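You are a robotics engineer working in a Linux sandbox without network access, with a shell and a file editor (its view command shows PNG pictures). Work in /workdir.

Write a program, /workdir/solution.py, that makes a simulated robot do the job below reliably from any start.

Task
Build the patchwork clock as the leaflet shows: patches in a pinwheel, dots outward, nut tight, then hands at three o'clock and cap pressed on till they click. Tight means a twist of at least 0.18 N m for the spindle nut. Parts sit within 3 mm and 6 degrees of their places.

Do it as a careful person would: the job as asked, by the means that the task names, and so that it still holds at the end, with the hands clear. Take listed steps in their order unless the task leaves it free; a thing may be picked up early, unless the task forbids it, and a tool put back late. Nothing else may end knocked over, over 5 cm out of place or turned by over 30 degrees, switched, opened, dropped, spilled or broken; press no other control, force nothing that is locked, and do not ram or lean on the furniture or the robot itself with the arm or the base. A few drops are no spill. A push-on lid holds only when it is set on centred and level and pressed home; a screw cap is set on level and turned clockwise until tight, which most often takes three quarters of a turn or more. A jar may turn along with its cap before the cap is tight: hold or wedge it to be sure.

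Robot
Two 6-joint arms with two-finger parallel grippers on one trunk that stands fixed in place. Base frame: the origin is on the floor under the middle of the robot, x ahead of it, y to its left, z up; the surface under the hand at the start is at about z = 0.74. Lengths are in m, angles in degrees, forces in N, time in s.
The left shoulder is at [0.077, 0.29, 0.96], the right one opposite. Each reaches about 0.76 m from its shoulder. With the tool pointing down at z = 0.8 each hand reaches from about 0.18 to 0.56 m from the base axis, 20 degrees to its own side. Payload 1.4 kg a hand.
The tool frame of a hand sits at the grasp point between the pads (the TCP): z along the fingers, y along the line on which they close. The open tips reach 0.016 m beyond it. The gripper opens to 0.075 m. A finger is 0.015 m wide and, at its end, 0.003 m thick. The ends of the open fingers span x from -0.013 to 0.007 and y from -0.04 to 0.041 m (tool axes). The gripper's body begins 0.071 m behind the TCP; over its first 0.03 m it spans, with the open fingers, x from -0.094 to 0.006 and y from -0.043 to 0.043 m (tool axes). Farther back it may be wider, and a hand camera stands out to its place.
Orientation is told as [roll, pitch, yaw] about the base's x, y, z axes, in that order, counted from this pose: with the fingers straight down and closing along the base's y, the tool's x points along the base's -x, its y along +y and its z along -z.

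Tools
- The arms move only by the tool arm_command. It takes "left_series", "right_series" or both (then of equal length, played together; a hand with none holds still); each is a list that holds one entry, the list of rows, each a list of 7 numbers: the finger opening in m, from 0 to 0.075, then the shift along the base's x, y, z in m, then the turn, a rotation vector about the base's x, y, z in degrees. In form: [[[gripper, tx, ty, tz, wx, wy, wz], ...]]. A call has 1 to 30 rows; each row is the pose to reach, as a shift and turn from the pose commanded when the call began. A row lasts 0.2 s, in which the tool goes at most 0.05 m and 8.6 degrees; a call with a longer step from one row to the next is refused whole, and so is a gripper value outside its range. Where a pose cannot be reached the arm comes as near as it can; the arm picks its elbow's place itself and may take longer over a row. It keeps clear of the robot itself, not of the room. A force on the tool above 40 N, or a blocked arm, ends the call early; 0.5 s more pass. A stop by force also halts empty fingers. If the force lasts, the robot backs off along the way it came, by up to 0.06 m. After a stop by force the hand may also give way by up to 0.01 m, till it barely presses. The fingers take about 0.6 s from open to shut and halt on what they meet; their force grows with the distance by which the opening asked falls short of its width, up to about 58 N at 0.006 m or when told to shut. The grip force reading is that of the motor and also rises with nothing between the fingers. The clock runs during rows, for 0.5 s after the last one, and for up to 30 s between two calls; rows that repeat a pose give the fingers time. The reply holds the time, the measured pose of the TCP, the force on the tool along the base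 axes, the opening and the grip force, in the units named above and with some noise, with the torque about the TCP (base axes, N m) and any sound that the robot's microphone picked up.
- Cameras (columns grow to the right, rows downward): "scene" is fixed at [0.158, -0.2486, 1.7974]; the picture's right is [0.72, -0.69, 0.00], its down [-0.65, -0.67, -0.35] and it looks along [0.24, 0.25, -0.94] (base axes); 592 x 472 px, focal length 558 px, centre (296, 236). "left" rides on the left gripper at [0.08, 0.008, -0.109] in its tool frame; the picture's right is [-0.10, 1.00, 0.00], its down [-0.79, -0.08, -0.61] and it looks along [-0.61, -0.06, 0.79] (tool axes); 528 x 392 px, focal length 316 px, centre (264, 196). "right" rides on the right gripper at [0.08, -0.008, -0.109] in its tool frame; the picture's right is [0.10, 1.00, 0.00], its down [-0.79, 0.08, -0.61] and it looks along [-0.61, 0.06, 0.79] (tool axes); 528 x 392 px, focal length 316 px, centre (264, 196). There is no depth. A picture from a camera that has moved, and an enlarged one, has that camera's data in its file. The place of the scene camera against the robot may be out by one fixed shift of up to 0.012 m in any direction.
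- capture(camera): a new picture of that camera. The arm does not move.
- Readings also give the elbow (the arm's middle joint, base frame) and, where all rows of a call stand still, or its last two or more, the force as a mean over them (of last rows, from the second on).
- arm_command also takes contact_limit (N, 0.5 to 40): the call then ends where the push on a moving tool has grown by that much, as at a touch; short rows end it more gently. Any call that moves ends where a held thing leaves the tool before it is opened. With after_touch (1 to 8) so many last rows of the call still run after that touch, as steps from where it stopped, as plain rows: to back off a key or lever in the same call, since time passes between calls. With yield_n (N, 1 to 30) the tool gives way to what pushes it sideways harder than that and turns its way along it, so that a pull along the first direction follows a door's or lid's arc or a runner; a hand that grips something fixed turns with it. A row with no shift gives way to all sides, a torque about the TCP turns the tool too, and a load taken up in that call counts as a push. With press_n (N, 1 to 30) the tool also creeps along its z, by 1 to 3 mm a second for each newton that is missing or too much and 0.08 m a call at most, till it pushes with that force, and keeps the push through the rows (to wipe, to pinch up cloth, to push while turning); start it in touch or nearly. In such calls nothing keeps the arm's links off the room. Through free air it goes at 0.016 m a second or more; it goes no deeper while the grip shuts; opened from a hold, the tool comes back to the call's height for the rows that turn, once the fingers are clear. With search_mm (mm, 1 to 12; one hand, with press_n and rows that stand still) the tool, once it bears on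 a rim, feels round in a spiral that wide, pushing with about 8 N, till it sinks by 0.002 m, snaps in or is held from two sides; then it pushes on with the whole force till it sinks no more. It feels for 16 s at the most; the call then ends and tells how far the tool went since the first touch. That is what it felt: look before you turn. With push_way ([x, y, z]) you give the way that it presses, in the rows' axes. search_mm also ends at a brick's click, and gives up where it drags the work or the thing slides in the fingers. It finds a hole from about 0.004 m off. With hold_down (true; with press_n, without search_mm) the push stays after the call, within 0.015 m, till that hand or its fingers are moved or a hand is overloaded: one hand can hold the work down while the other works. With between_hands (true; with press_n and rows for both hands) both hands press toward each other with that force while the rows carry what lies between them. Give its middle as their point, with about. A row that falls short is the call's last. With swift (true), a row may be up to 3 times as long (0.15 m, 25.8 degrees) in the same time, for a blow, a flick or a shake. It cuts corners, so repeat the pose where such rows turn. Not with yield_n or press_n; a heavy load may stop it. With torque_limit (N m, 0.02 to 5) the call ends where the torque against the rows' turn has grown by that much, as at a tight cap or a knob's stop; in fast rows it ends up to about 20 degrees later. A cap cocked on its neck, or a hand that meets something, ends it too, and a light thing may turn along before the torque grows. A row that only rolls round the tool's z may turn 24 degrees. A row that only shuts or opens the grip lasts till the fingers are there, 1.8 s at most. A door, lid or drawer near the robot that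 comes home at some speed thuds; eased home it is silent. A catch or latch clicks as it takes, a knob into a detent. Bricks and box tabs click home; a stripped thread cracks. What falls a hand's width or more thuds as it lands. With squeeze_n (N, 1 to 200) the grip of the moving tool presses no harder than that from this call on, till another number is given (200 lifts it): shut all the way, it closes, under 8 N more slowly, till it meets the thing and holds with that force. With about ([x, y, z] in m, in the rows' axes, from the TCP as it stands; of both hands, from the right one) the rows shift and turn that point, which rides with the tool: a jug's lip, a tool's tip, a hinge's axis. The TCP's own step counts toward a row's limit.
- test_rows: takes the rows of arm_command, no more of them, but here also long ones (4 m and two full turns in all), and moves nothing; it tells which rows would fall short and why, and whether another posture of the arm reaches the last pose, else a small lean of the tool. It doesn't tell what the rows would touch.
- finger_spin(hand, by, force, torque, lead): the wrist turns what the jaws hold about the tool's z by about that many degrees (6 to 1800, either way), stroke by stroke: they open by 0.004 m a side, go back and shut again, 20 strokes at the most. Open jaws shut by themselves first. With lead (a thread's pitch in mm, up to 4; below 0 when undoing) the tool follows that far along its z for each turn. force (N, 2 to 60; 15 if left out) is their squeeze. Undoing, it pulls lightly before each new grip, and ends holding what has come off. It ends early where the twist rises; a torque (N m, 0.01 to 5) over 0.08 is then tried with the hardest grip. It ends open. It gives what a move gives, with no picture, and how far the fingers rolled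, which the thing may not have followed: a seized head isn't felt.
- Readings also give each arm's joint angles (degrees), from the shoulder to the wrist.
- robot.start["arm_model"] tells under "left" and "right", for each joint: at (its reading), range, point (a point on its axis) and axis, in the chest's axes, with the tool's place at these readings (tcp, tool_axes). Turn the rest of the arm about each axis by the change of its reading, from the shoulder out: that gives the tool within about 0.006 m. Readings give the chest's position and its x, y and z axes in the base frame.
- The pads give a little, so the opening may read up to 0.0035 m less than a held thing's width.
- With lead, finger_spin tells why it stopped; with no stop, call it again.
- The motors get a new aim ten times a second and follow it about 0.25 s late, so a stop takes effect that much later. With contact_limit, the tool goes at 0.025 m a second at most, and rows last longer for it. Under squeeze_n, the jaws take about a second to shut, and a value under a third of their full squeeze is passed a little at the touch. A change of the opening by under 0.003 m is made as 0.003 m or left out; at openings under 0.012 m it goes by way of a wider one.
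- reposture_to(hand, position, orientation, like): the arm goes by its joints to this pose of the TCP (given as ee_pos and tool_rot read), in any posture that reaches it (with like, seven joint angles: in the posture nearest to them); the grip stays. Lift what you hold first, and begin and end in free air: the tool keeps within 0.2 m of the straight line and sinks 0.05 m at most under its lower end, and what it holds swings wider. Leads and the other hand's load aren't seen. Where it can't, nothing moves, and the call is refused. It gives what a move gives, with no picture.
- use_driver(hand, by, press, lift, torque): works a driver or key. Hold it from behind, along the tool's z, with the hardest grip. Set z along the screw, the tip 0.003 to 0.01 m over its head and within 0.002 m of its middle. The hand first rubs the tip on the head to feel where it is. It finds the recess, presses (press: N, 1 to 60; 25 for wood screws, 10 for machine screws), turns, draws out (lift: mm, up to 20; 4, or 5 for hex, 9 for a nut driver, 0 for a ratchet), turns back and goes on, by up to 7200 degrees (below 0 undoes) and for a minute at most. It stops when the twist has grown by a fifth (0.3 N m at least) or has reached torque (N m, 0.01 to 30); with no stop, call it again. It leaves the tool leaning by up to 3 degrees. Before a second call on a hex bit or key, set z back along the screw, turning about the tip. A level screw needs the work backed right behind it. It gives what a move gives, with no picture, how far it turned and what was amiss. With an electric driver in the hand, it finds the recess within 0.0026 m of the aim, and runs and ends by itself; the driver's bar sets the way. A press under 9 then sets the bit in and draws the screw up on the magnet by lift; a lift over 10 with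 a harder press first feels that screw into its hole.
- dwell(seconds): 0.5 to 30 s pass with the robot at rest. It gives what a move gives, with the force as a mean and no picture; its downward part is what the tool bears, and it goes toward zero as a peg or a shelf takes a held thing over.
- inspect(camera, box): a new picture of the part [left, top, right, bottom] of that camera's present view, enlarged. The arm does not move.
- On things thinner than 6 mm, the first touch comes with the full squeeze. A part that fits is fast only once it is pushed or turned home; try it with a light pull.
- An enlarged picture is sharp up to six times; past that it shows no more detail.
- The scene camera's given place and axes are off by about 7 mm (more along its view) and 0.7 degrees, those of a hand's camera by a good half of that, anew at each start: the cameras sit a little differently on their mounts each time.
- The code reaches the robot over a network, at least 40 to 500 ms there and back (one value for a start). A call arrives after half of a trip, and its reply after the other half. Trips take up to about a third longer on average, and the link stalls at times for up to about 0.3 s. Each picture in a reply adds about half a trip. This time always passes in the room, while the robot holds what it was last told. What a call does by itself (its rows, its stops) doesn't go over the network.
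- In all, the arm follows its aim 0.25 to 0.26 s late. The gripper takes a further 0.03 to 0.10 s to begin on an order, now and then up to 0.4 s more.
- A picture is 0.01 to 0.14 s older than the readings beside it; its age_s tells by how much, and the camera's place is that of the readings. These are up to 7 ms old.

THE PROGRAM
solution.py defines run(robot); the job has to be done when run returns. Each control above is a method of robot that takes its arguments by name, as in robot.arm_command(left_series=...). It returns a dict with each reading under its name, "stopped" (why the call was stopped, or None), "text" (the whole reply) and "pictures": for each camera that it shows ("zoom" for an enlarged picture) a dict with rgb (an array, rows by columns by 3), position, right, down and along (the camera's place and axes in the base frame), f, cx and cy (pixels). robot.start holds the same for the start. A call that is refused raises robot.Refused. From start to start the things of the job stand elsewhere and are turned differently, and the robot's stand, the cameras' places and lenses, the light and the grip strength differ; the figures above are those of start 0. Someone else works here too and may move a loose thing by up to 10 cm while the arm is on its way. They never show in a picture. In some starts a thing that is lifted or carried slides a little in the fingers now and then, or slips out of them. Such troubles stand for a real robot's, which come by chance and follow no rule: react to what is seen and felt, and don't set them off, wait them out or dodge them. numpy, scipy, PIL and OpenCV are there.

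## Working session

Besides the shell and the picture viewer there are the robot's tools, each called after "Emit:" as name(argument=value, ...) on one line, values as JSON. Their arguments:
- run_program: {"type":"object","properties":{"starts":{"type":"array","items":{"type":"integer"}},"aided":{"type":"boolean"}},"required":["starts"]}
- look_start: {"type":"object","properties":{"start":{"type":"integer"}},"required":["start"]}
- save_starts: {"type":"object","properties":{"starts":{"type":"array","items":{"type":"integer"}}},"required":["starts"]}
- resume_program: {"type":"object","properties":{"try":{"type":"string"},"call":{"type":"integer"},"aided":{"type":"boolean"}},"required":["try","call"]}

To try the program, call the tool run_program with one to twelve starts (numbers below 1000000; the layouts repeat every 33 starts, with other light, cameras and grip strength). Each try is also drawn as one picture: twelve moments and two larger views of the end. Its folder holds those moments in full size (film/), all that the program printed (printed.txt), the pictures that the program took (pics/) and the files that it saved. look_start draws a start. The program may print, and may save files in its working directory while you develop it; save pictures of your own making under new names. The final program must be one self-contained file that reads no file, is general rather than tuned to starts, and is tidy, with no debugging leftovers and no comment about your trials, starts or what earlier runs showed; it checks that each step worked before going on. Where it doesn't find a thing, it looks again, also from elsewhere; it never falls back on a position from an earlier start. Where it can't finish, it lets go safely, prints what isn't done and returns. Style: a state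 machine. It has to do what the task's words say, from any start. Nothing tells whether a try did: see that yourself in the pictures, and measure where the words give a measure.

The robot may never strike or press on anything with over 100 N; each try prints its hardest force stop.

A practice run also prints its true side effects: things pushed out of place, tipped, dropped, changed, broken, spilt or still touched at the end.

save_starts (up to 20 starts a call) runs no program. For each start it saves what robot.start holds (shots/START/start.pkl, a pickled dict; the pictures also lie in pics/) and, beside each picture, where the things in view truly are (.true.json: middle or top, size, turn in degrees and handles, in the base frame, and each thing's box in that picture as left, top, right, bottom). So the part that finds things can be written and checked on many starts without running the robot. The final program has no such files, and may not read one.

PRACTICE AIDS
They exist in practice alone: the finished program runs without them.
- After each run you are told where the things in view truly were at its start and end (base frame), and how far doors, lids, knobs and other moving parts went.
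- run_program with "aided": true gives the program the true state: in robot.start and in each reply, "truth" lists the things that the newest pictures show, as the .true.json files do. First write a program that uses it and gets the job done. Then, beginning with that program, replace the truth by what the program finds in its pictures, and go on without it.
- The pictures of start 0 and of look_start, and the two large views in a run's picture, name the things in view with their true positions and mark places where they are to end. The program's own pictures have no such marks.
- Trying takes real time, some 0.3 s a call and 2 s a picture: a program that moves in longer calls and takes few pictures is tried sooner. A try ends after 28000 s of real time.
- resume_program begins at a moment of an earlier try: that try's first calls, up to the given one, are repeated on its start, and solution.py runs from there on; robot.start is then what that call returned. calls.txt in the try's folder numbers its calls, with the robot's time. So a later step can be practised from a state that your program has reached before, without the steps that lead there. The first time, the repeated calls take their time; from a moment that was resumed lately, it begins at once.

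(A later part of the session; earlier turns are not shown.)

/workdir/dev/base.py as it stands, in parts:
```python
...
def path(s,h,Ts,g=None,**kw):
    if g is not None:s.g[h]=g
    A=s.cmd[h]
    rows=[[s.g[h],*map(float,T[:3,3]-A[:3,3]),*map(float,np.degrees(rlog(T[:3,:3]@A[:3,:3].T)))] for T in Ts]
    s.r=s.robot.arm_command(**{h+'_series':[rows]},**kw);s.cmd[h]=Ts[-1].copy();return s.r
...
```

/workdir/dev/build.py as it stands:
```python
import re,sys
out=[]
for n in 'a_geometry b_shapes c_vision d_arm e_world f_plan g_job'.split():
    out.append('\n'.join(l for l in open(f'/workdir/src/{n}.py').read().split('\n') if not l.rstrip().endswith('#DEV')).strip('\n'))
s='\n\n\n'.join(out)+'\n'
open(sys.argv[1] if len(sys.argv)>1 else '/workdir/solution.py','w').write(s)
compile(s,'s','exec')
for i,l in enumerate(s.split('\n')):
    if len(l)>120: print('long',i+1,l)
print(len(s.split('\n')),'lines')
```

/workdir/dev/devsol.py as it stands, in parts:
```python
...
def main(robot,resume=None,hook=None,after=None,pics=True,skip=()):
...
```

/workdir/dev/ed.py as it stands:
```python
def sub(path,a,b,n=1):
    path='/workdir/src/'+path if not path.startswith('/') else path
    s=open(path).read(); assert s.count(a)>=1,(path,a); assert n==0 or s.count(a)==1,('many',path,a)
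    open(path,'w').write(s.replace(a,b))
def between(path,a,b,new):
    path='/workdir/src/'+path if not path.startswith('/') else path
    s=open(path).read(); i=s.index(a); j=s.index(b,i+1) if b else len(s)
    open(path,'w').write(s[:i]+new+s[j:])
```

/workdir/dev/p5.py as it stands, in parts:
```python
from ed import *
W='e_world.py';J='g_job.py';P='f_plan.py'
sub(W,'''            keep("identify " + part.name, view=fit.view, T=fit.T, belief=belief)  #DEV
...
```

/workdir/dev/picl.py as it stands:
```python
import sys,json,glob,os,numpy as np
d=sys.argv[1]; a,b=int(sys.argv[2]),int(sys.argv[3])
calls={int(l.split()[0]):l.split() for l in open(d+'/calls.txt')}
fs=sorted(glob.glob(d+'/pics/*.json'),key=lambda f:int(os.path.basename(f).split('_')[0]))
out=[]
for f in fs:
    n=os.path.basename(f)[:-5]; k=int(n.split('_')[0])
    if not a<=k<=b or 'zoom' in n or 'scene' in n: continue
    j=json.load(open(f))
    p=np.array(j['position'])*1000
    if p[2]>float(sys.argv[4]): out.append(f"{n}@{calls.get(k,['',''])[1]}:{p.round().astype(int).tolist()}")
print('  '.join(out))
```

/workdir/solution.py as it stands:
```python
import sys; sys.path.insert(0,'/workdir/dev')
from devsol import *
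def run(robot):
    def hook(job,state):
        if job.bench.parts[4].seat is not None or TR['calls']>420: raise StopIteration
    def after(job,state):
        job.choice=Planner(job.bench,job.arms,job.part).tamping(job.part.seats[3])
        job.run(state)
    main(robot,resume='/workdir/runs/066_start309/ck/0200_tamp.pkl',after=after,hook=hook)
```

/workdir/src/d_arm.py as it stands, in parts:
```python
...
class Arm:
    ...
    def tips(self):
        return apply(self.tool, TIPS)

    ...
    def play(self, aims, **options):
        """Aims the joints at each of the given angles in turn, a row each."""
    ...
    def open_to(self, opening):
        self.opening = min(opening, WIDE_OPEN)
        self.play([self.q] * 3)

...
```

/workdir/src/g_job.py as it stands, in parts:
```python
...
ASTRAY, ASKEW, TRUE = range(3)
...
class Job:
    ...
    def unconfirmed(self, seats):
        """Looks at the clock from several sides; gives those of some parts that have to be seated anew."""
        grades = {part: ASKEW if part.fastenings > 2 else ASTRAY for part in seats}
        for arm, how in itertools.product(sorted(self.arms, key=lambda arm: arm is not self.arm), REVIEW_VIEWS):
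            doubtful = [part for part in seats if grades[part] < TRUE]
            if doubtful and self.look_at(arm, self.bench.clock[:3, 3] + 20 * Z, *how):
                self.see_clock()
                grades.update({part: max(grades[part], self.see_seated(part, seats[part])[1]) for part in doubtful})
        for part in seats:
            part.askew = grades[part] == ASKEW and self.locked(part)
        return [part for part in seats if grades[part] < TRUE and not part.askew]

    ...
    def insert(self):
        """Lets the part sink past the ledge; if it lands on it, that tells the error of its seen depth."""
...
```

View /workdir/runs/062_start311/film.png

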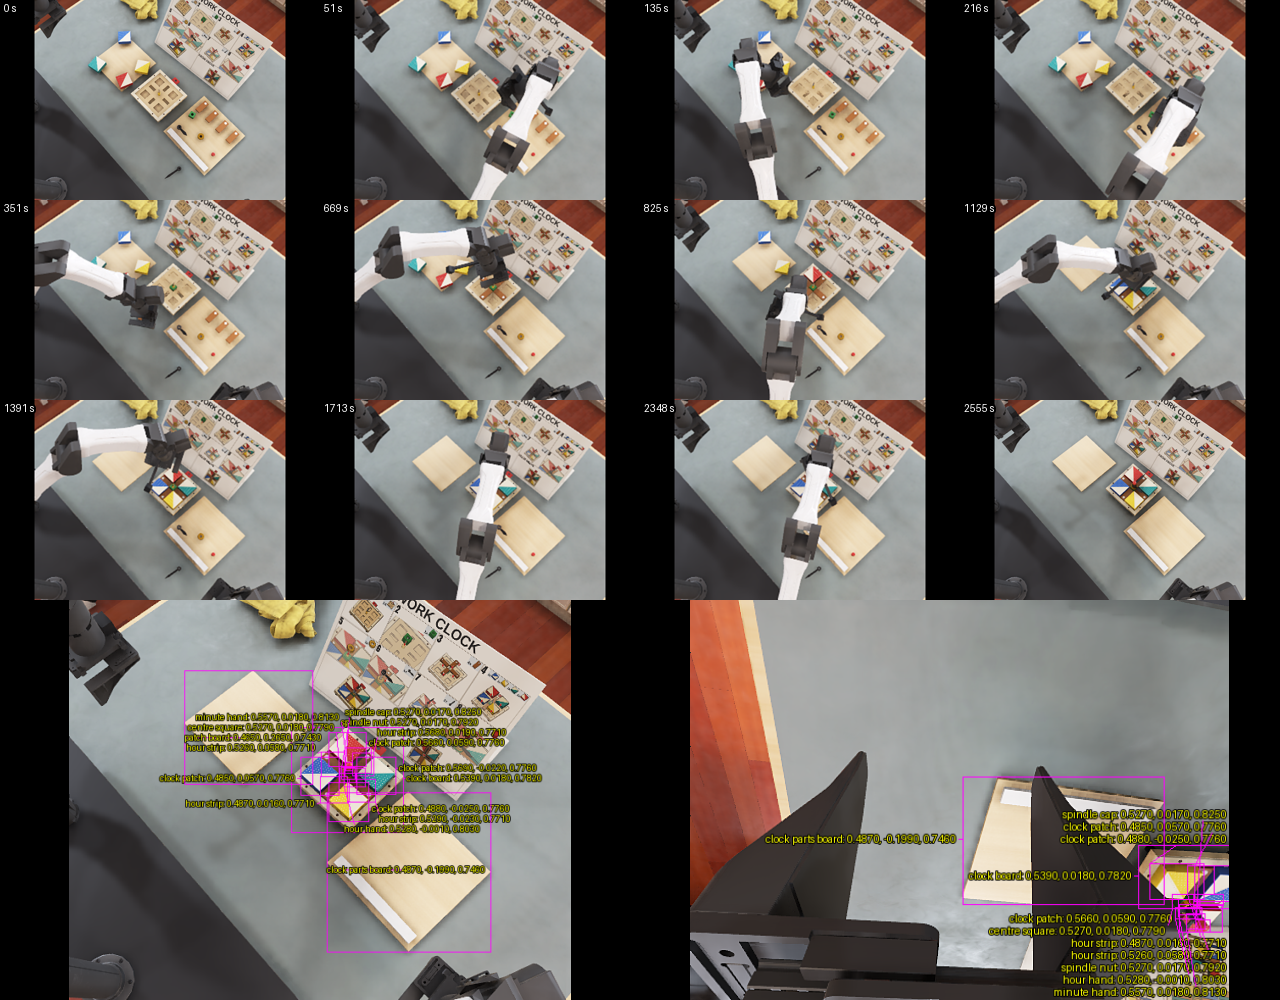

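```bash
cd /workdir && python3 - <<'E'
import sys; sys.path.insert(0,'/workdir/dev')
from ed import sub,between
sub('g_job.py','''        grades = {part: ASKEW if part.fastenings > 2 else ASTRAY for part in seats}
''','''        grades = {part: ASKEW if part.fastenings > 2 or part.kind == "square" and self.strokes else ASTRAY
                  for part in seats}
''')
E
python3 dev/build.py && tar czf src_ctx13b.tgz src dev/*.py && diff dev/sol_062.py solution.py; python3 - <<'E'
import ast,re,collections
s=open('/workdir/solution.py').read(); t=ast.parse(s)
names=[n.name for n in ast.walk(t) if isinstance(n,(ast.FunctionDef,ast.ClassDef))]+[x.id for n in t.body if isinstance(n,ast.Assign) for tg in n.targets for x in ast.walk(tg) if isinstance(x,ast.Name)]
c=collections.Counter(re.findall(r'\w+',s))
print('used once:',[n for n in names if c[n]<2])
E
```

```text
2573 lines
1512a1513
> TAMPING_OVAL = (13, 5)  # how far the fingers rub along and across a strip
1739,1743c1740,1750
<         """The best way to hold the shut fingers over a seat; the choice's pose is the tool's in the clock's frame."""
<         poses = [shifted(seat @ grasp_pose(self.part, azimuth, pitch), 16 * Z)
<                  for azimuth in (0, 180, 30, -30, 150, -150) for pitch in (6, 18)]
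<         return cheapest(Choice(strain(arm, self.bench.clock @ shifted(T, 20 * Z), True) + i / 20, arm, T, 0.0)
<                         for arm in self.arms for i, T in enumerate(poses))
---
>         """The tool's best pose in the clock's frame for pressing on an end of a strip, on each end in turn."""
>         points, found = apply(inv(self.bench.clock), self.points), []
>         points, end = points[points[:, 2] > FACE_TOP + 2], 22 if self.part.fastenings % 2 else -22
>         for azimuth, pitch in itertools.product(range(0, 360, 30), (6, 18)):
>             T, innermost = (seat @ shifted(grasp_pose(self.part, azimuth, pitch), (along, 0, 11))
>                             for along in (end + 4 * math.cos(azimuth * DEG), -TAMPING_OVAL[0]))
>             gap = min(clearance(shifted(tool, -4 * Z), 0, 0, points) for tool in (T, innermost))
>             cost = abs(wrap(azimuth, 180)) / 100 + 2 * math.exp(-gap / 2) if gap > 0 else math.inf
>             found += [Choice(cost + strain(arm, self.bench.clock @ shifted(T, HOVER * Z), True), arm, T, 0.0)
>                       for arm in self.arms]
>         return cheapest(found)
2029c2036,2037
<         grades = {part: ASKEW if part.fastenings > 2 else ASTRAY for part in seats}
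---
>         grades = {part: ASKEW if part.fastenings > 2 or part.kind == "square" and self.strokes else ASTRAY
>                   for part in seats}
2122c2130
<         self.review_due |= last is not None and last.kind != part.kind and part.kind in ("patch", "nut")
---
>         self.review_due |= last is not None and last.kind != part.kind and part.kind in ("patch", "nut", "hand")
2410,2411c2418,2420
<         """Presses and rubs a strip that has tipped up between the patches home, with the shut fingers."""
<         arm, hover = self.choice.arm, shifted(self.choice.T, 20 * Z)
---
>         """Rocks and rubs a strip that has tipped up between the patches home, with the shut fingers."""
>         arm, part, touch = self.choice.arm, self.part, self.choice.T
>         part.fastenings += 1
2413c2422
<             raise Trouble(f"the {self.part.name} is out of reach")
---
>             return self.choose
2416,2418c2425,2427
<         self.travel(arm.joints_for(self.bench.clock @ hover))
<         self.steer_on_clock(hover, (3, 3, 4, 3, 3, 4))
<         self.steer_on_clock(self.choice.T, (2, 2, 2.5, 3, 3, 4))
---
>         self.travel(arm.joints_for(self.bench.clock @ shifted(touch, HOVER * Z)))
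>         self.steer_on_clock(shifted(touch, HOVER * Z), (3, 3, 4, 3, 3, 4))
>         self.steer_on_clock(shifted(touch, -8 * arm.sinking(arm.tips) @ self.clock[:3, :3]), (1.5, 1.5, 2, 3, 3, 4))
2420,2422c2429,2431
<         oval = at_height(circle(1, 12) * (13, 5), 0) @ rz(yaw_of(self.part.T)).T
<         arm.rub([*oval, *oval, 0 * Z], arm.tips, 4)
<         self.part.fastenings += 1
---
>         seat = self.clock @ min(part.seats, key=lambda seat: norm((seat - touch)[:3, 3]))
>         oval = (apply(seat, at_height(circle(1, 12) * TAMPING_OVAL, 0)) - arm.tips) * (1, 1, 0)
>         arm.rub([*np.linspace(0, oval[-1], 6), *oval, *oval, oval.mean(0)], arm.tips, 4)
used once: []
```

Emit:
run_program(starts=[321,322,323,324,325,326,327,328,329,330,331,332])

```text
start 321: the program ran to its end; ended at 1757 s after 1395 calls; force stops 0; side effects: none; picture: runs/069_start321/film.png
truly, at the start (base frame, m): clock board middle [0.544, 0.046, 0.782], turned -89.0 degrees; clock patch middle [0.452, 0.197, 0.758], turned -128.0 degrees; clock patch middle [0.478, 0.439, 0.752], turned 162.0 degrees; clock patch middle [0.625, 0.311, 0.756], turned 164.0 degrees; clock patch middle [0.536, 0.337, 0.758], turned -16.0 degrees; hour strip middle [0.593, -0.086, 0.753], turned 157.0 degrees; hour strip middle [0.6, -0.152, 0.753], turned -90.0 degrees; hour strip middle [0.6, -0.208, 0.753], turned -90.0 degrees; hour strip middle [0.559, -0.283, 0.753], turned 167.0 degrees; centre square middle [0.481, -0.09, 0.755], turned 73.0 degrees; spindle nut middle [0.518, -0.144, 0.75], turned 174.0 degrees; hour hand middle [0.435, -0.114, 0.757], turned -90.0 degrees; minute hand middle [0.467, -0.21, 0.75], turned 2.0 degrees; spindle cap middle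 [0.51, -0.25, 0.752], turned 180.0 degrees; patch board middle [0.515, 0.265, 0.743], turned -90.0 degrees
truly, at the end (base frame, m): clock board middle [0.541, 0.048, 0.782], turned -89.0 degrees; clock patch middle [0.569, 0.089, 0.776], turned -89.0 degrees; clock patch middle [0.569, 0.008, 0.776], turned -180.0 degrees; clock patch middle [0.489, 0.007, 0.776], turned 90.0 degrees; clock patch middle [0.487, 0.088, 0.776], turned 0.0 degrees; hour strip middle [0.488, 0.048, 0.771], turned 91.0 degrees; hour strip middle [0.569, 0.048, 0.771], turned -90.0 degrees; hour strip middle [0.528, 0.088, 0.771], turned 1.0 degrees; hour strip middle [0.529, 0.007, 0.771], turned -179.0 degrees; centre square middle [0.529, 0.049, 0.779], turned 90.0 degrees; spindle nut middle [0.529, 0.048, 0.792], turned 176.0 degrees; hour hand middle [0.529, 0.03, 0.803], turned -89.0 degrees; minute hand middle [0.559, 0.049, 0.813], turned -89.0 degrees; spindle cap middle [0.529, 0.048, 0.825], turned 170.0 degrees; patch board middle [0.515, 0.265, 0.743], turned -90.0 degrees; clock parts board middle [0.53, -0.18, 0.746], turned -90.0 degrees
While in state 'bring': the right arm was stopped: stopped in row 11 (right hand): the held thing left the tool; the commanded pose is now the measured one
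The clock is built.

start 322: the program ran to its end; ended at 2379 s after 1799 calls; force stops 1, the hardest at 40 N; side effects: none; picture: runs/069_start322/film.png
truly, at the start (base frame, m): clock board middle [0.506, 0.098, 0.782], turned -83.0 degrees; clock patch middle [0.453, 0.271, 0.758], turned -22.0 degrees; clock patch middle [0.416, 0.373, 0.758], turned -149.0 degrees; clock patch middle [0.602, 0.255, 0.758], turned 95.0 degrees; clock patch middle [0.539, 0.392, 0.758], turned 61.0 degrees; hour strip middle [0.494, -0.054, 0.753], turned 12.0 degrees; hour strip middle [0.6, -0.102, 0.753], turned -90.0 degrees; hour strip middle [0.639, -0.151, 0.753], turned 92.0 degrees; hour strip middle [0.6, -0.214, 0.753], turned -90.0 degrees; centre square middle [0.537, -0.076, 0.755], turned 107.0 degrees; spindle nut middle [0.523, -0.122, 0.75], turned -144.0 degrees; hour hand middle [0.435, -0.064, 0.757], turned -90.0 degrees; minute hand middle [0.318, -0.164, 0.744], turned 172.0 degrees; spindle cap middle [0.51, -0.2, 0.752], turned 180.0 degrees; clock parts board middle [0.53, -0.13, 0.746], turned -90.0 degrees; patch board middle [0.515, 0.315, 0.743], turned -90.0 degrees
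truly, at the end (base frame, m): clock board middle [0.508, 0.099, 0.782], turned -84.0 degrees; clock patch middle [0.532, 0.142, 0.776], turned -84.0 degrees; clock patch middle [0.54, 0.061, 0.776], turned -174.0 degrees; clock patch middle [0.46, 0.053, 0.776], turned 96.0 degrees; clock patch middle [0.451, 0.134, 0.776], turned 6.0 degrees; hour strip middle [0.491, 0.138, 0.771], turned 6.0 degrees; hour strip middle [0.455, 0.093, 0.771], turned 96.0 degrees; hour strip middle [0.5, 0.057, 0.771], turned -174.0 degrees; hour strip middle [0.536, 0.102, 0.771], turned -84.0 degrees; centre square middle [0.496, 0.097, 0.779], turned -177.0 degrees; spindle nut middle [0.496, 0.097, 0.792], turned 160.0 degrees; hour hand middle [0.498, 0.079, 0.803], turned -84.0 degrees; minute hand middle [0.526, 0.1, 0.813], turned -84.0 degrees; spindle cap middle [0.496, 0.097, 0.825], turned -43.0 degrees; patch board middle [0.515, 0.315, 0.743], turned -90.0 degrees; clock parts board middle [0.53, -0.13, 0.746], turned -90.0 degrees
While in state 'regrip': the left arm was stopped: stopped in row 2 (left hand): the force on the tool passed its limit at 40 N (the readings are from after the stop); the commanded pose is now the measured one
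The clock is built.

start 323: the program ran to its end; ended at 1708 s after 1218 calls; force stops 0; side effects: none; picture: runs/069_start323/film.png
truly, at the start (base frame, m): clock board middle [0.462, -0.004, 0.782], turned -91.0 degrees; clock patch middle [0.37, 0.185, 0.758], turned -82.0 degrees; clock patch middle [0.384, 0.301, 0.758], turned -5.0 degrees; clock patch middle [0.574, 0.136, 0.756], turned -174.0 degrees; clock patch middle [0.522, 0.275, 0.758], turned -11.0 degrees; hour strip middle [0.55, -0.146, 0.753], turned -90.0 degrees; hour strip middle [0.576, -0.207, 0.753], turned 129.0 degrees; hour strip middle [0.437, -0.17, 0.753], turned 89.0 degrees; hour strip middle [0.555, -0.29, 0.753], turned -98.0 degrees; centre square middle [0.493, -0.127, 0.755], turned -21.0 degrees; spindle nut middle [0.497, -0.248, 0.75], turned 86.0 degrees; hour hand middle [0.384, -0.206, 0.758], turned -176.0 degrees; minute hand middle [0.296, -0.265, 0.744], turned 18.0 degrees; spindle cap middle [0.487, -0.285, 0.752], turned -123.0 degrees; clock parts board middle [0.48, -0.23, 0.746], turned -90.0 degrees; patch board middle [0.465, 0.215, 0.743], turned -90.0 degrees
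truly, at the end (base frame, m): clock board middle [0.458, -0.006, 0.782], turned -86.0 degrees; clock patch middle [0.484, 0.037, 0.776], turned -86.0 degrees; clock patch middle [0.489, -0.044, 0.776], turned -176.0 degrees; clock patch middle [0.408, -0.05, 0.776], turned 94.0 degrees; clock patch middle [0.403, 0.031, 0.776], turned 4.0 degrees; hour strip middle [0.487, -0.004, 0.771], turned -86.0 degrees; hour strip middle [0.406, -0.009, 0.771], turned 94.0 degrees; hour strip middle [0.449, -0.047, 0.771], turned -176.0 degrees; hour strip middle [0.444, 0.034, 0.771], turned 4.0 degrees; centre square middle [0.446, -0.007, 0.779], turned 94.0 degrees; spindle nut middle [0.446, -0.006, 0.792], turned -68.0 degrees; hour hand middle [0.447, -0.025, 0.803], turned -87.0 degrees; minute hand middle [0.476, -0.005, 0.813], turned -87.0 degrees; spindle cap middle [0.446, -0.006, 0.825], turned 109.0 degrees; clock parts board middle [0.48, -0.23, 0.746], turned -90.0 degrees; patch board middle [0.465, 0.215, 0.743], turned -90.0 degrees
The clock is built.

start 324: the program ran to its end; ended at 1847 s after 1396 calls; force stops 2, the hardest at 40 N; side effects: none; picture: runs/069_start324/film.png
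truly, at the start (base frame, m): clock board middle [0.508, 0.042, 0.782], turned -88.0 degrees; clock patch middle [0.479, 0.264, 0.758], turned 68.0 degrees; clock patch middle [0.415, 0.373, 0.756], turned -82.0 degrees; clock patch middle [0.6, 0.182, 0.758], turned 109.0 degrees; clock patch middle [0.602, 0.324, 0.758], turned -115.0 degrees; hour strip middle [0.569, -0.211, 0.753], turned 112.0 degrees; hour strip middle [0.596, -0.095, 0.753], turned 133.0 degrees; hour strip middle [0.634, -0.207, 0.753], turned 20.0 degrees; hour strip middle [0.632, -0.264, 0.753], turned -89.0 degrees; centre square middle [0.477, -0.133, 0.755], turned 163.0 degrees; spindle nut middle [0.517, -0.132, 0.75], turned 173.0 degrees; hour hand middle [0.435, -0.114, 0.757], turned -90.0 degrees; minute hand middle [0.403, -0.253, 0.746], turned 173.0 degrees; spindle cap middle [0.499, -0.241, 0.752], turned 64.0 degrees; clock parts board middle [0.53, -0.18, 0.746], turned -90.0 degrees; patch board middle [0.515, 0.265, 0.743], turned -90.0 degrees
truly, at the end (base frame, m): clock board middle [0.506, 0.041, 0.782], turned -87.0 degrees; clock patch middle [0.533, 0.083, 0.776], turned -87.0 degrees; clock patch middle [0.536, 0.002, 0.776], turned -177.0 degrees; clock patch middle [0.455, -0.002, 0.776], turned 93.0 degrees; clock patch middle [0.451, 0.079, 0.776], turned 2.0 degrees; hour strip middle [0.495, 0.0, 0.771], turned -177.0 degrees; hour strip middle [0.453, 0.039, 0.771], turned 92.0 degrees; hour strip middle [0.492, 0.081, 0.771], turned 3.0 degrees; hour strip middle [0.534, 0.042, 0.771], turned -87.0 degrees; centre square middle [0.494, 0.041, 0.779], turned -178.0 degrees; spindle nut middle [0.494, 0.04, 0.792], turned -171.0 degrees; hour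 hand middle [0.494, 0.022, 0.803], turned -88.0 degrees; minute hand middle [0.524, 0.042, 0.813], turned -88.0 degrees; spindle cap middle [0.494, 0.04, 0.825], turned 79.0 degrees; patch board middle [0.515, 0.265, 0.743], turned -90.0 degrees; clock parts board middle [0.53, -0.18, 0.746], turned -90.0 degrees
While in state 'release': the left arm was stopped: stopped in row 2 (left hand): the force on the tool passed its limit at 40 N (the readings are from after the stop); the commanded pose is now the measured one
While in state 'pick': the left arm does not get to where it should
While in state 'pick': the left arm was stopped: stopped in row 5 (left hand): the force on the tool passed its limit at 40 N (the readings are from after the stop); the commanded pose is now the measured one
While in state 'pick': the minute hand is not in the fingers
The clock is built.

start 325: the program ran to its end; ended at 2042 s after 1448 calls; force stops 0; side effects: none; picture: runs/069_start325/film.png
truly, at the start (base frame, m): clock board middle [0.507, 0.1, 0.782], turned -90.0 degrees; clock patch middle [0.472, 0.297, 0.758], turned -169.0 degrees; clock patch middle [0.48, 0.441, 0.755], turned -120.0 degrees; clock patch middle [0.631, 0.244, 0.755], turned -118.0 degrees; clock patch middle [0.603, 0.353, 0.758], turned -111.0 degrees; hour strip middle [0.561, -0.023, 0.753], turned 140.0 degrees; hour strip middle [0.6, -0.102, 0.753], turned -90.0 degrees; hour strip middle [0.6, -0.158, 0.753], turned -90.0 degrees; hour strip middle [0.6, -0.214, 0.753], turned -90.0 degrees; centre square middle [0.46, -0.027, 0.755], turned -155.0 degrees; spindle nut middle [0.513, -0.157, 0.75], turned -94.0 degrees; hour hand middle [0.412, -0.094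, 0.75], turned -81.0 degrees; minute hand middle [0.298, -0.209, 0.744], turned -175.0 degrees; spindle cap middle [0.521, -0.234, 0.752], turned -170.0 degrees; patch board middle [0.515, 0.322, 0.743], turned -90.0 degrees
truly, at the end (base frame, m): clock board middle [0.505, 0.1, 0.782], turned -90.0 degrees; clock patch middle [0.533, 0.141, 0.776], turned -91.0 degrees; clock patch middle [0.533, 0.059, 0.776], turned 179.0 degrees; clock patch middle [0.452, 0.06, 0.776], turned 90.0 degrees; clock patch middle [0.453, 0.141, 0.776], turned 0.0 degrees; hour strip middle [0.493, 0.059, 0.771], turned -180.0 degrees; hour strip middle [0.452, 0.101, 0.771], turned 90.0 degrees; hour strip middle [0.493, 0.141, 0.771], turned 0.0 degrees; hour strip middle [0.533, 0.1, 0.771], turned -91.0 degrees; centre square middle [0.493, 0.101, 0.779], turned -91.0 degrees; spindle nut middle [0.493, 0.1, 0.792], turned -57.0 degrees; hour hand middle [0.493, 0.082, 0.803], turned -91.0 degrees; minute hand middle [0.523, 0.1, 0.813], turned -90.0 degrees; spindle cap middle [0.493, 0.1, 0.825], turned -74.0 degrees; patch board middle [0.515, 0.322, 0.743], turned -90.0 degrees; clock parts board middle [0.53, -0.13, 0.746], turned -90.0 degrees
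The clock is built.

start 326: the program ran to its end; ended at 1696 s after 1212 calls; force stops 0; side effects: none; picture: runs/069_start326/film.png
truly, at the start (base frame, m): clock board middle [0.391, 0.044, 0.782], turned 82.0 degrees; clock patch middle [0.382, 0.22, 0.758], turned -84.0 degrees; clock patch middle [0.407, 0.347, 0.758], turned 123.0 degrees; clock patch middle [0.581, 0.18, 0.755], turned 158.0 degrees; clock patch middle [0.532, 0.348, 0.758], turned 137.0 degrees; hour strip middle [0.569, -0.071, 0.753], turned 64.0 degrees; hour strip middle [0.52, -0.146, 0.753], turned 90.0 degrees; hour strip middle [0.55, -0.208, 0.753], turned -90.0 degrees; hour strip middle [0.55, -0.264, 0.753], turned -90.0 degrees; centre square middle [0.413, -0.158, 0.755], turned 8.0 degrees; spindle nut middle [0.46, -0.18, 0.75], turned 180.0 degrees; hour hand middle [0.373, -0.11, 0.757], turned 22.0 degrees; minute hand middle [0.297, -0.208, 0.744], turned -158.0 degrees; spindle cap middle [0.475, -0.26, 0.752], turned -47.0 degrees; patch board middle [0.465, 0.265, 0.743], turned -90.0 degrees
truly, at the end (base frame, m): clock board middle [0.39, 0.043, 0.782], turned 81.0 degrees; clock patch middle [0.356, 0.007, 0.776], turned 81.0 degrees; clock patch middle [0.368, 0.087, 0.776], turned -9.0 degrees; clock patch middle [0.449, 0.075, 0.776], turned -98.0 degrees; clock patch middle [0.436, -0.006, 0.776], turned 171.0 degrees; hour strip middle [0.396, 0.001, 0.771], turned 171.0 degrees; hour strip middle [0.362, 0.047, 0.771], turned 81.0 degrees; hour strip middle [0.442, 0.035, 0.771], turned -99.0 degrees; hour strip middle [0.408, 0.081, 0.771], turned -9.0 degrees; centre square middle [0.402, 0.04, 0.779], turned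 80.0 degrees; spindle nut middle [0.402, 0.041, 0.792], turned -99.0 degrees; hour hand middle [0.405, 0.059, 0.803], turned 82.0 degrees; minute hand middle [0.373, 0.045, 0.813], turned 81.0 degrees; spindle cap middle [0.402, 0.041, 0.825], turned 70.0 degrees; patch board middle [0.465, 0.265, 0.743], turned -90.0 degrees; clock parts board middle [0.48, -0.18, 0.746], turned -90.0 degrees
While in state 'pick': the left arm was stopped: stopped in row 8 (left hand): the held thing left the tool; the commanded pose is now the measured one
The clock is built.

start 327: the program ran to its end; ended at 1662 s after 1291 calls; force stops 0; side effects: none; picture: runs/069_start327/film.png
truly, at the start (base frame, m): clock board middle [0.492, 0.05, 0.782], turned 86.0 degrees; clock patch middle [0.359, 0.263, 0.757], turned 56.0 degrees; clock patch middle [0.377, 0.361, 0.758], turned -102.0 degrees; clock patch middle [0.523, 0.245, 0.758], turned 133.0 degrees; clock patch middle [0.595, 0.342, 0.752], turned 69.0 degrees; hour strip middle [0.52, -0.097, 0.753], turned 124.0 degrees; hour strip middle [0.45, -0.235, 0.753], turned -74.0 degrees; hour strip middle [0.56, -0.221, 0.753], turned -96.0 degrees; hour strip middle [0.519, -0.286, 0.753], turned -2.0 degrees; centre square middle [0.445, -0.083, 0.755], turned 127.0 degrees; spindle nut middle [0.464, -0.149, 0.75], turned -94.0 degrees; hour hand middle [0.402, -0.101, 0.754], turned -79.0 degrees; minute hand middle [0.354, -0.18, 0.748], turned -29.0 degrees; spindle cap middle [0.479, -0.282, 0.752], turned 104.0 degrees; patch board middle [0.465, 0.265, 0.743], turned -90.0 degrees; clock parts board middle [0.482, -0.178, 0.746], turned -88.0 degrees
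truly, at the end (base frame, m): clock board middle [0.489, 0.05, 0.782], turned 86.0 degrees; clock patch middle [0.458, 0.011, 0.776], turned 86.0 degrees; clock patch middle [0.463, 0.092, 0.776], turned -4.0 degrees; clock patch middle [0.545, 0.087, 0.776], turned -94.0 degrees; clock patch middle [0.539, 0.006, 0.776], turned 177.0 degrees; hour strip middle [0.499, 0.009, 0.771], turned 177.0 degrees; hour strip middle [0.504, 0.09, 0.771], turned -4.0 degrees; hour strip middle [0.542, 0.047, 0.771], turned -94.0 degrees; hour strip middle [0.461, 0.052, 0.771], turned 87.0 degrees; centre square middle [0.502, 0.05, 0.779], turned 175.0 degrees; spindle nut middle [0.501, 0.049, 0.792], turned -117.0 degrees; hour hand middle [0.503, 0.068, 0.803], turned 87.0 degrees; minute hand middle [0.471, 0.051, 0.813], turned 86.0 degrees; spindle cap middle [0.501, 0.049, 0.825], turned -171.0 degrees; patch board middle [0.465, 0.265, 0.743], turned -90.0 degrees; clock parts board middle [0.482, -0.178, 0.746], turned -88.0 degrees
The clock is built.

start 328: the program ran to its end; ended at 2584 s after 1630 calls; force stops 0; side effects: none; picture: runs/069_start328/film.png
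truly, at the start (base frame, m): clock board middle [0.541, 0.038, 0.782], turned -86.0 degrees; clock patch middle [0.464, 0.183, 0.758], turned 84.0 degrees; clock patch middle [0.473, 0.369, 0.757], turned 152.0 degrees; clock patch middle [0.565, 0.215, 0.758], turned 180.0 degrees; clock patch middle [0.649, 0.337, 0.752], turned -105.0 degrees; hour strip middle [0.522, -0.097, 0.753], turned -149.0 degrees; hour strip middle [0.596, -0.166, 0.753], turned -91.0 degrees; hour strip middle [0.567, -0.219, 0.753], turned -28.0 degrees; hour strip middle [0.594, -0.278, 0.753], turned -91.0 degrees; centre square middle [0.494, -0.213, 0.755], turned -97.0 degrees; spindle nut middle [0.501, -0.169, 0.75], turned -161.0 degrees; hour hand middle [0.438, -0.093, 0.76], turned -171.0 degrees; minute hand middle [0.289, -0.19, 0.744], turned 68.0 degrees; spindle cap middle [0.504, -0.262, 0.752], turned 179.0 degrees; patch board middle [0.515, 0.265, 0.743], turned -90.0 degrees
truly, at the end (base frame, m): clock board middle [0.536, 0.04, 0.782], turned -84.0 degrees; clock patch middle [0.56, 0.083, 0.776], turned -85.0 degrees; clock patch middle [0.568, 0.002, 0.776], turned -174.0 degrees; clock patch middle [0.488, -0.006, 0.776], turned 96.0 degrees; clock patch middle [0.479, 0.075, 0.776], turned 6.0 degrees; hour strip middle [0.483, 0.034, 0.771], turned 96.0 degrees; hour strip middle [0.52, 0.079, 0.771], turned 5.0 degrees; hour strip middle [0.564, 0.043, 0.771], turned -84.0 degrees; hour strip middle [0.528, -0.002, 0.771], turned -174.0 degrees; centre square middle [0.524, 0.039, 0.779], turned 95.0 degrees; spindle nut middle [0.524, 0.039, 0.792], turned -158.0 degrees; hour hand middle [0.526, 0.02, 0.803], turned -84.0 degrees; minute hand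 middle [0.554, 0.041, 0.813], turned -85.0 degrees; spindle cap middle [0.524, 0.039, 0.825], turned -161.0 degrees; patch board middle [0.515, 0.265, 0.743], turned -90.0 degrees; clock parts board middle [0.526, -0.192, 0.746], turned -91.0 degrees
While in state 'set_down': the right arm was stopped: stopped in row 1 (right hand): the held thing left the tool; the commanded pose is now the measured one
While in state 'bring': the left arm was stopped: stopped in row 7 (left hand): the held thing left the tool; the commanded pose is now the measured one
The clock is built.

start 329: the program ran to its end; ended at 1549 s after 1226 calls; force stops 0; side effects: none; picture: runs/069_start329/film.png
truly, at the start (base frame, m): clock board middle [0.474, 0.096, 0.782], turned -91.0 degrees; clock patch middle [0.373, 0.25, 0.758], turned 78.0 degrees; clock patch middle [0.429, 0.435, 0.755], turned -23.0 degrees; clock patch middle [0.596, 0.292, 0.752], turned 2.0 degrees; clock patch middle [0.547, 0.39, 0.758], turned -91.0 degrees; hour strip middle [0.526, -0.041, 0.753], turned 82.0 degrees; hour strip middle [0.522, -0.097, 0.753], turned -59.0 degrees; hour strip middle [0.535, -0.169, 0.753], turned 96.0 degrees; hour strip middle [0.553, -0.206, 0.753], turned -88.0 degrees; centre square middle [0.455, -0.199, 0.755], turned -68.0 degrees; spindle nut middle [0.46, -0.125, 0.75], turned -178.0 degrees; hour hand middle [0.377, -0.071, 0.757], turned -153.0 degrees; minute hand middle [0.282, -0.16, 0.744], turned -135.0 degrees; spindle cap middle [0.498, -0.228, 0.752], turned 109.0 degrees; patch board middle [0.449, 0.316, 0.743], turned -95.0 degrees; clock parts board middle [0.48, -0.124, 0.746], turned -88.0 degrees
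truly, at the end (base frame, m): clock board middle [0.472, 0.097, 0.782], turned -88.0 degrees; clock patch middle [0.5, 0.139, 0.776], turned -88.0 degrees; clock patch middle [0.502, 0.058, 0.776], turned -178.0 degrees; clock patch middle [0.421, 0.055, 0.776], turned 92.0 degrees; clock patch middle [0.418, 0.136, 0.776], turned 2.0 degrees; hour strip middle [0.462, 0.056, 0.771], turned -178.0 degrees; hour strip middle [0.42, 0.096, 0.771], turned 92.0 degrees; hour strip middle [0.501, 0.098, 0.771], turned -88.0 degrees; hour strip middle [0.459, 0.137, 0.771], turned 2.0 degrees; centre square middle [0.46, 0.097, 0.779], turned 92.0 degrees; spindle nut middle [0.46, 0.097, 0.792], turned 176.0 degrees; hour hand middle [0.461, 0.078, 0.803], turned -88.0 degrees; minute hand middle [0.49, 0.098, 0.813], turned -88.0 degrees; spindle cap middle [0.46, 0.097, 0.825], turned 147.0 degrees; patch board middle [0.449, 0.316, 0.743], turned -95.0 degrees; clock parts board middle [0.48, -0.124, 0.746], turned -88.0 degrees
The clock is built.

start 330: the program ran to its end; ended at 1807 s after 1322 calls; force stops 0; side effects: none; picture: runs/069_start330/film.png
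truly, at the start (base frame, m): clock board middle [0.452, 0.096, 0.782], turned -92.0 degrees; clock patch middle [0.357, 0.254, 0.756], turned 99.0 degrees; clock patch middle [0.391, 0.432, 0.755], turned 138.0 degrees; clock patch middle [0.544, 0.248, 0.758], turned 166.0 degrees; clock patch middle [0.52, 0.409, 0.758], turned -87.0 degrees; hour strip middle [0.575, -0.072, 0.753], turned -134.0 degrees; hour strip middle [0.478, -0.238, 0.753], turned -103.0 degrees; hour strip middle [0.55, -0.158, 0.753], turned -90.0 degrees; hour strip middle [0.576, -0.215, 0.753], turned 174.0 degrees; centre square middle [0.49, -0.089, 0.755], turned -135.0 degrees; spindle nut middle [0.46, -0.13, 0.75], turned 180.0 degrees; hour hand middle [0.381, -0.059, 0.757], turned 158.0 degrees; minute hand middle [0.347, -0.19, 0.752], turned 90.0 degrees; spindle cap middle [0.496, -0.173, 0.752], turned 54.0 degrees; patch board middle [0.464, 0.317, 0.743], turned -90.0 degrees; clock parts board middle [0.48, -0.13, 0.746], turned -90.0 degrees
truly, at the end (base frame, m): clock board middle [0.451, 0.096, 0.782], turned -92.0 degrees; clock patch middle [0.48, 0.135, 0.776], turned -92.0 degrees; clock patch middle [0.478, 0.054, 0.776], turned 178.0 degrees; clock patch middle [0.397, 0.057, 0.776], turned 88.0 degrees; clock patch middle [0.4, 0.138, 0.776], turned -2.0 degrees; hour strip middle [0.437, 0.056, 0.771], turned 178.0 degrees; hour strip middle [0.398, 0.098, 0.771], turned 88.0 degrees; hour strip middle [0.44, 0.137, 0.771], turned -2.0 degrees; hour strip middle [0.479, 0.095, 0.771], turned -92.0 degrees; centre square middle [0.439, 0.096, 0.779], turned 177.0 degrees; spindle nut middle [0.439, 0.096, 0.792], turned -162.0 degrees; hour hand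 middle [0.438, 0.078, 0.803], turned -92.0 degrees; minute hand middle [0.469, 0.095, 0.813], turned -92.0 degrees; spindle cap middle [0.439, 0.096, 0.825], turned 86.0 degrees; patch board middle [0.464, 0.317, 0.743], turned -90.0 degrees; clock parts board middle [0.48, -0.13, 0.746], turned -90.0 degrees
The clock is built.

start 331: the program ran to its end; ended at 1739 s after 1293 calls; force stops 0; side effects: none; picture: runs/069_start331/film.png
truly, at the start (base frame, m): clock board middle [0.443, -0.009, 0.782], turned -89.0 degrees; clock patch middle [0.357, 0.148, 0.756], turned 98.0 degrees; clock patch middle [0.36, 0.234, 0.757], turned -36.0 degrees; clock patch middle [0.574, 0.178, 0.756], turned -179.0 degrees; clock patch middle [0.576, 0.283, 0.756], turned 41.0 degrees; hour strip middle [0.562, -0.136, 0.753], turned -87.0 degrees; hour strip middle [0.55, -0.202, 0.753], turned -90.0 degrees; hour strip middle [0.558, -0.284, 0.753], turned 58.0 degrees; hour strip middle [0.476, -0.258, 0.753], turned -86.0 degrees; centre square middle [0.423, -0.128, 0.755], turned 49.0 degrees; spindle nut middle [0.458, -0.204, 0.75], turned 125.0 degrees; hour hand middle [0.381, -0.182, 0.757], turned 166.0 degrees; minute hand middle [0.28, -0.267, 0.744], turned -141.0 degrees; spindle cap middle [0.499, -0.336, 0.752], turned -34.0 degrees; clock parts board middle [0.48, -0.23, 0.746], turned -90.0 degrees; patch board middle [0.465, 0.215, 0.743], turned -90.0 degrees
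truly, at the end (base frame, m): clock board middle [0.444, -0.009, 0.782], turned -90.0 degrees; clock patch middle [0.472, 0.032, 0.776], turned -90.0 degrees; clock patch middle [0.472, -0.049, 0.776], turned 180.0 degrees; clock patch middle [0.391, -0.049, 0.776], turned 91.0 degrees; clock patch middle [0.391, 0.032, 0.776], turned 0.0 degrees; hour strip middle [0.431, 0.032, 0.771], turned 0.0 degrees; hour strip middle [0.472, -0.008, 0.771], turned -90.0 degrees; hour strip middle [0.432, -0.049, 0.771], turned -180.0 degrees; hour strip middle [0.391, -0.009, 0.771], turned 91.0 degrees; centre square middle [0.431, -0.009, 0.779], turned 179.0 degrees; spindle nut middle [0.432, -0.009, 0.792], turned 154.0 degrees; hour hand middle [0.432, -0.027, 0.803], turned -90.0 degrees; minute hand middle [0.462, -0.008, 0.813], turned -89.0 degrees; spindle cap middle [0.432, -0.009, 0.825], turned 27.0 degrees; clock parts board middle [0.48, -0.23, 0.746], turned -90.0 degrees; patch board middle [0.465, 0.215, 0.743], turned -90.0 degrees
The clock is built.

start 332: the program ran to its end; ended at 1534 s after 1299 calls; force stops 0; side effects: none; picture: runs/069_start332/film.png
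truly, at the start (base frame, m): clock board middle [0.457, 0.05, 0.782], turned -90.0 degrees; clock patch middle [0.378, 0.178, 0.758], turned 12.0 degrees; clock patch middle [0.386, 0.313, 0.758], turned -45.0 degrees; clock patch middle [0.556, 0.25, 0.758], turned -147.0 degrees; clock patch middle [0.496, 0.343, 0.758], turned -60.0 degrees; hour strip middle [0.534, -0.095, 0.753], turned 0.0 degrees; hour strip middle [0.55, -0.152, 0.753], turned -90.0 degrees; hour strip middle [0.55, -0.208, 0.753], turned -90.0 degrees; hour strip middle [0.584, -0.28, 0.753], turned 19.0 degrees; centre square middle [0.478, -0.106, 0.755], turned 73.0 degrees; spindle nut middle [0.46, -0.18, 0.75], turned 180.0 degrees; hour hand middle [0.419, -0.124, 0.75], turned -87.0 degrees; minute hand middle [0.231, -0.169, 0.744], turned -3.0 degrees; spindle cap middle [0.435, -0.266, 0.752], turned -72.0 degrees; patch board middle [0.465, 0.265, 0.743], turned -90.0 degrees; clock parts board middle [0.48, -0.18, 0.746], turned -90.0 degrees
truly, at the end (base frame, m): clock board middle [0.456, 0.049, 0.782], turned -90.0 degrees; clock patch middle [0.484, 0.089, 0.776], turned -90.0 degrees; clock patch middle [0.484, 0.008, 0.776], turned -180.0 degrees; clock patch middle [0.403, 0.008, 0.776], turned 90.0 degrees; clock patch middle [0.403, 0.09, 0.776], turned 0.0 degrees; hour strip middle [0.403, 0.049, 0.771], turned 90.0 degrees; hour strip middle [0.443, 0.09, 0.771], turned 0.0 degrees; hour strip middle [0.484, 0.049, 0.771], turned -90.0 degrees; hour strip middle [0.444, 0.008, 0.771], turned 180.0 degrees; centre square middle [0.443, 0.049, 0.779], turned 90.0 degrees; spindle nut middle [0.444, 0.049, 0.792], turned -162.0 degrees; hour hand middle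 [0.444, 0.03, 0.803], turned -90.0 degrees; minute hand middle [0.474, 0.049, 0.813], turned -90.0 degrees; spindle cap middle [0.444, 0.049, 0.825], turned -96.0 degrees; patch board middle [0.465, 0.265, 0.743], turned -90.0 degrees; clock parts board middle [0.48, -0.18, 0.746], turned -90.0 degrees
The clock is built.
```

```bash
cd /workdir && cmp solution.py runs/069_start322/solution.py && cp solution.py dev/sol_069.py && echo same; grep -n -v -E " s (arm_command|capture|inspect|reposture_to)$" runs/069_start322/calls.txt runs/069_start324/calls.txt | head; grep -n -B14 -A12 "passed its limit" runs/056_start213/trace.txt | cut -c1-230 | head -50
```

```text
same
991-[1362]   steer [-0.91  0.6  -2.49 -0.15  0.01  0.33]
992-[1364]   steer [ 3.78 -2.73  2.56 -0.92 -1.18  0.32]
993-[1366]   steer [ 1.03 -0.76 -2.67 -0.33 -0.3   0.32]
994-[1368]   steer [ 0.02 -0.02 -1.94 -0.19 -0.04  0.34]
995-[1369] STATE screw t 1532.70 cpu 99.52
996-[1369]   finger gap 5.71
997-[1370]    KEY stopped in row 3 (left hand) the torque grew by the amount asked; the commanded pose is now the measured one
998-[1370]    TEXT stopped in row 3 (left hand): the torque grew by the amount asked; the commanded pose is now the measured one
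999-[1371] stroke stopped 13 [-35.27  63.41  44.71  70.4   13.41  95.19] [-0.03 -0.01  0.03]
1000-[1371] STATE tighten t 1534.70 cpu 99.55
1001-[1372]   tighten 94.80 0.49 lag [ 0.01  1.98  1.77 -1.51  0.92 -3.14] [ 4.2 -5.1  8.9] w 24.00 gap 3.81
1002-[1373]   tighten 93.50 0.58 lag [ 0.41  5.63 -0.42 -1.54 -0.87 -3.9 ] [-8.   3.2 11.3] w 24.00 gap 1.96
1003-[1373] STATE release t 1536.70 cpu 99.56
1004-[1374]    KEY stops so far 1, the hardest at 40 N
1005:[1374]    KEY stopped in row 2 (left hand) the force on the tool passed its limit at 40 N (the readings are from after the stop); the commanded
1006-[1374]    TEXT stops so far: 1, the hardest at 40 N
1007:[1374]    TEXT stopped in row 2 (left hand): the force on the tool passed its limit at 40 N (the readings are from after the stop); the commanded pose is now the measured one
1008-[1375]    TEXT stops so far: 1, the hardest at 40 N
1009:[1375] TROUBLE the left arm was stopped: stopped in row 2 (left hand): the force on the tool passed its limit at 40 N (the readings are from after the stop); the commanded pose is now the measured one
1010-[1375] STATE recover t 1538.40 cpu 99.57
1011-[1375] STATE release t 1538.40 cpu 99.58
1012-[1376]    TEXT stops so far: 1, the hardest at 40 N
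1013-[1377]    TEXT stops so far: 1, the hardest at 40 N
1014-[1378]    TEXT stops so far: 1, the hardest at 40 N
1015-[1379]    TEXT stops so far: 1, the hardest at 40 N
1016-[1381] RESULT nut True 0.72 0.85 [-0.1   0.23  0.13 -0.25  0.79 -0.  ]
1017-[1381] STATE choose t 1544.80 cpu 101.26
1018-[1381] PART hour hand 1
1019-[1381] STATE verify t 1544.80 cpu 101.26
1020-[1381] STATE plan t 1544.80 cpu 101.27
1021-[1381] plan right 1.53 open 33.68 [ 1.81  0.   18.54] q [ 22.96  38.16 101.56  29.49  17.2   60.57] pitch 18.00
```

View /workdir/runs/069_start324/film.png

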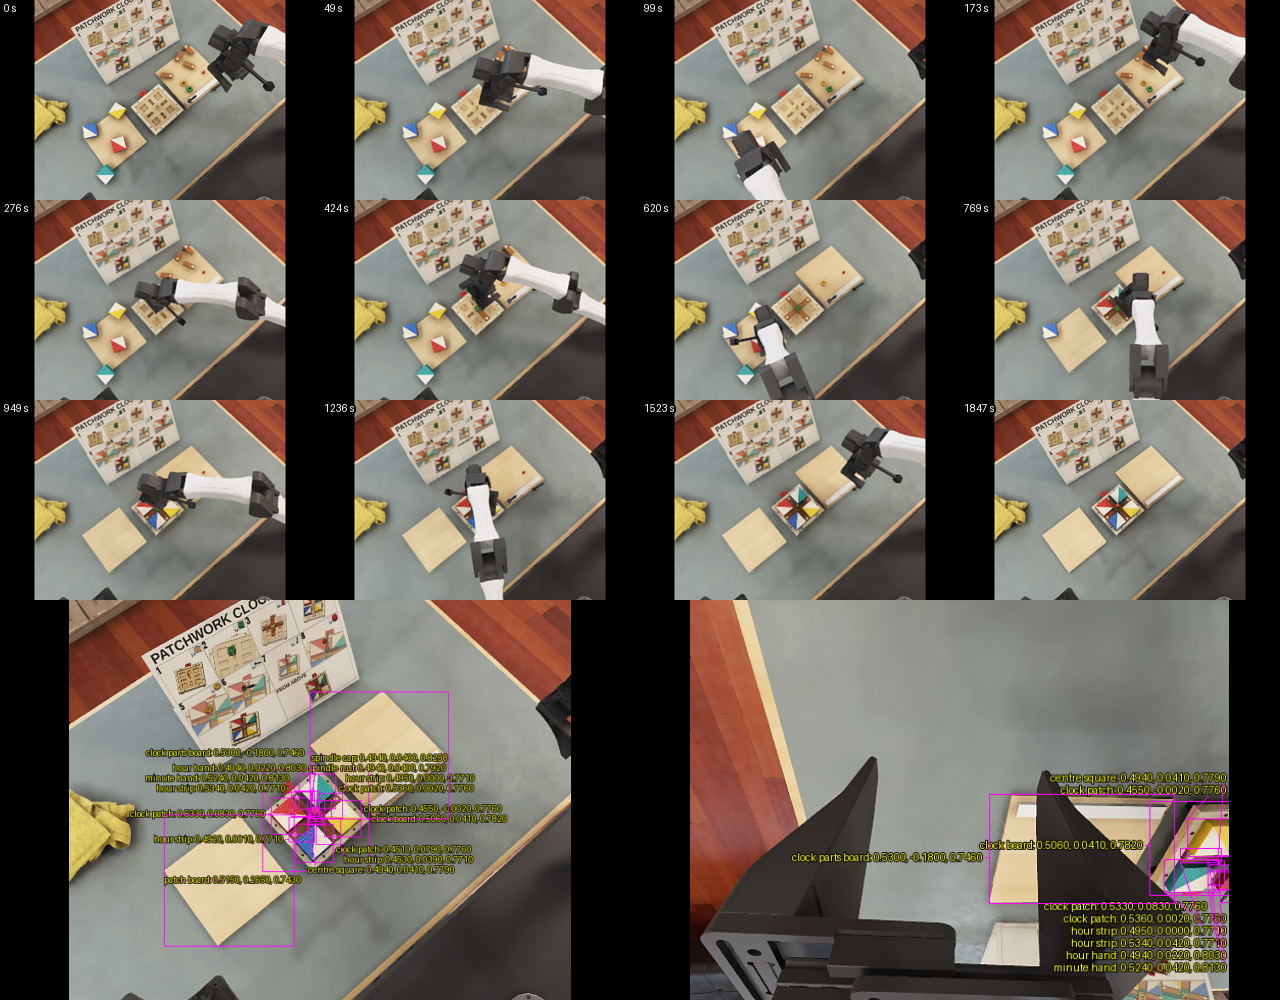

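```bash
cd /workdir && cat > solution.py <<'E'
import sys; sys.path.insert(0,'/workdir/dev')
from devsol import *
def run(robot):
    def after(job,state):
        arm=job.arm; z=arm.tips[2]
        try:
            if EASE: arm.play([arm.q]); print('eased',arm.tips[2]-z,arm.force,arm.twist)
            arm.open_to(50)
        except Stopped as e: print('STOP',str(e)[:90])
        print('opened',arm.tips[2]-z,arm.force)
    main(robot,resume='/workdir/runs/056_start213/ck/1373_release.pkl',after=after)
EASE=0
E
python3 dev/picl.py runs/069_start324 1130 1400 0 | fold -w 220; ls runs/069_start324/pics | grep png | sort -n | awk -F_ '$1>=1170&&$1<=1330{printf "%s%s ",$1,substr($2,1,1)}'
```

```text
1131_left@1515.0:[504, 157, 897]  1137_left@1520.9:[504, 156, 888]  1147_left@1531.3:[503, 158, 929]  1197_right@1601.9:[309, -252, 987]  1207_right@1610.4:[378, -50, 978]  1221_right@1629.9:[474, -110, 974]  1249_right@
1662.1:[311, -251, 986]  1259_right@1674.0:[378, -48, 978]  1274_right@1704.1:[474, -110, 973]  1293_right@1727.8:[311, -252, 985]  1299_right@1733.2:[379, -48, 978]  1313_right@1748.9:[472, -110, 972]  1357_left@1800.7:
[384, 48, 939]  1360_left@1804.3:[384, 46, 926]  1362_left@1804.8:[384, 45, 926]  1364_left@1808.5:[384, 45, 926]  1366_left@1812.8:[384, 46, 918]  1369_left@1818.6:[384, 45, 919]  1373_left@1824.6:[384, 45, 915]  1378_l
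eft@1828.9:[385, 45, 909]  1383_left@1831.3:[384, 45, 952]
1171z 1173z 1175z 1177z 1179z 1181z 1183z 1185z 1187z 1189z 1197r 1198z 1199z 1200z 1201z 1202z 1203z 1207r 1208z 1209z 1210z 1211z 1212z 1213z 1214z 1215z 1216z 1217z 1218z 1221r 1222z 1228z 1230z 1232z 1234z 1236z 1238z 1240z 1249r 1250z 1251z 1252z 1253z 1254z 1255z 1256z 1259r 1260z 1261z 1262z 1263z 1264z 1265z 1266z 1268z 1269z 1270z 1271z 1274r 1275z 1278z 1280z 1282z 1284z 1286z 1293r 1294z 1295z 1296z 1299r 1300z 1301z 1302z 1303z 1304z 1305z 1306z 1307z 1308z 1309z 1310z 1313r 1314z 1317z 1319z 1321z 1323z 1326z 
```

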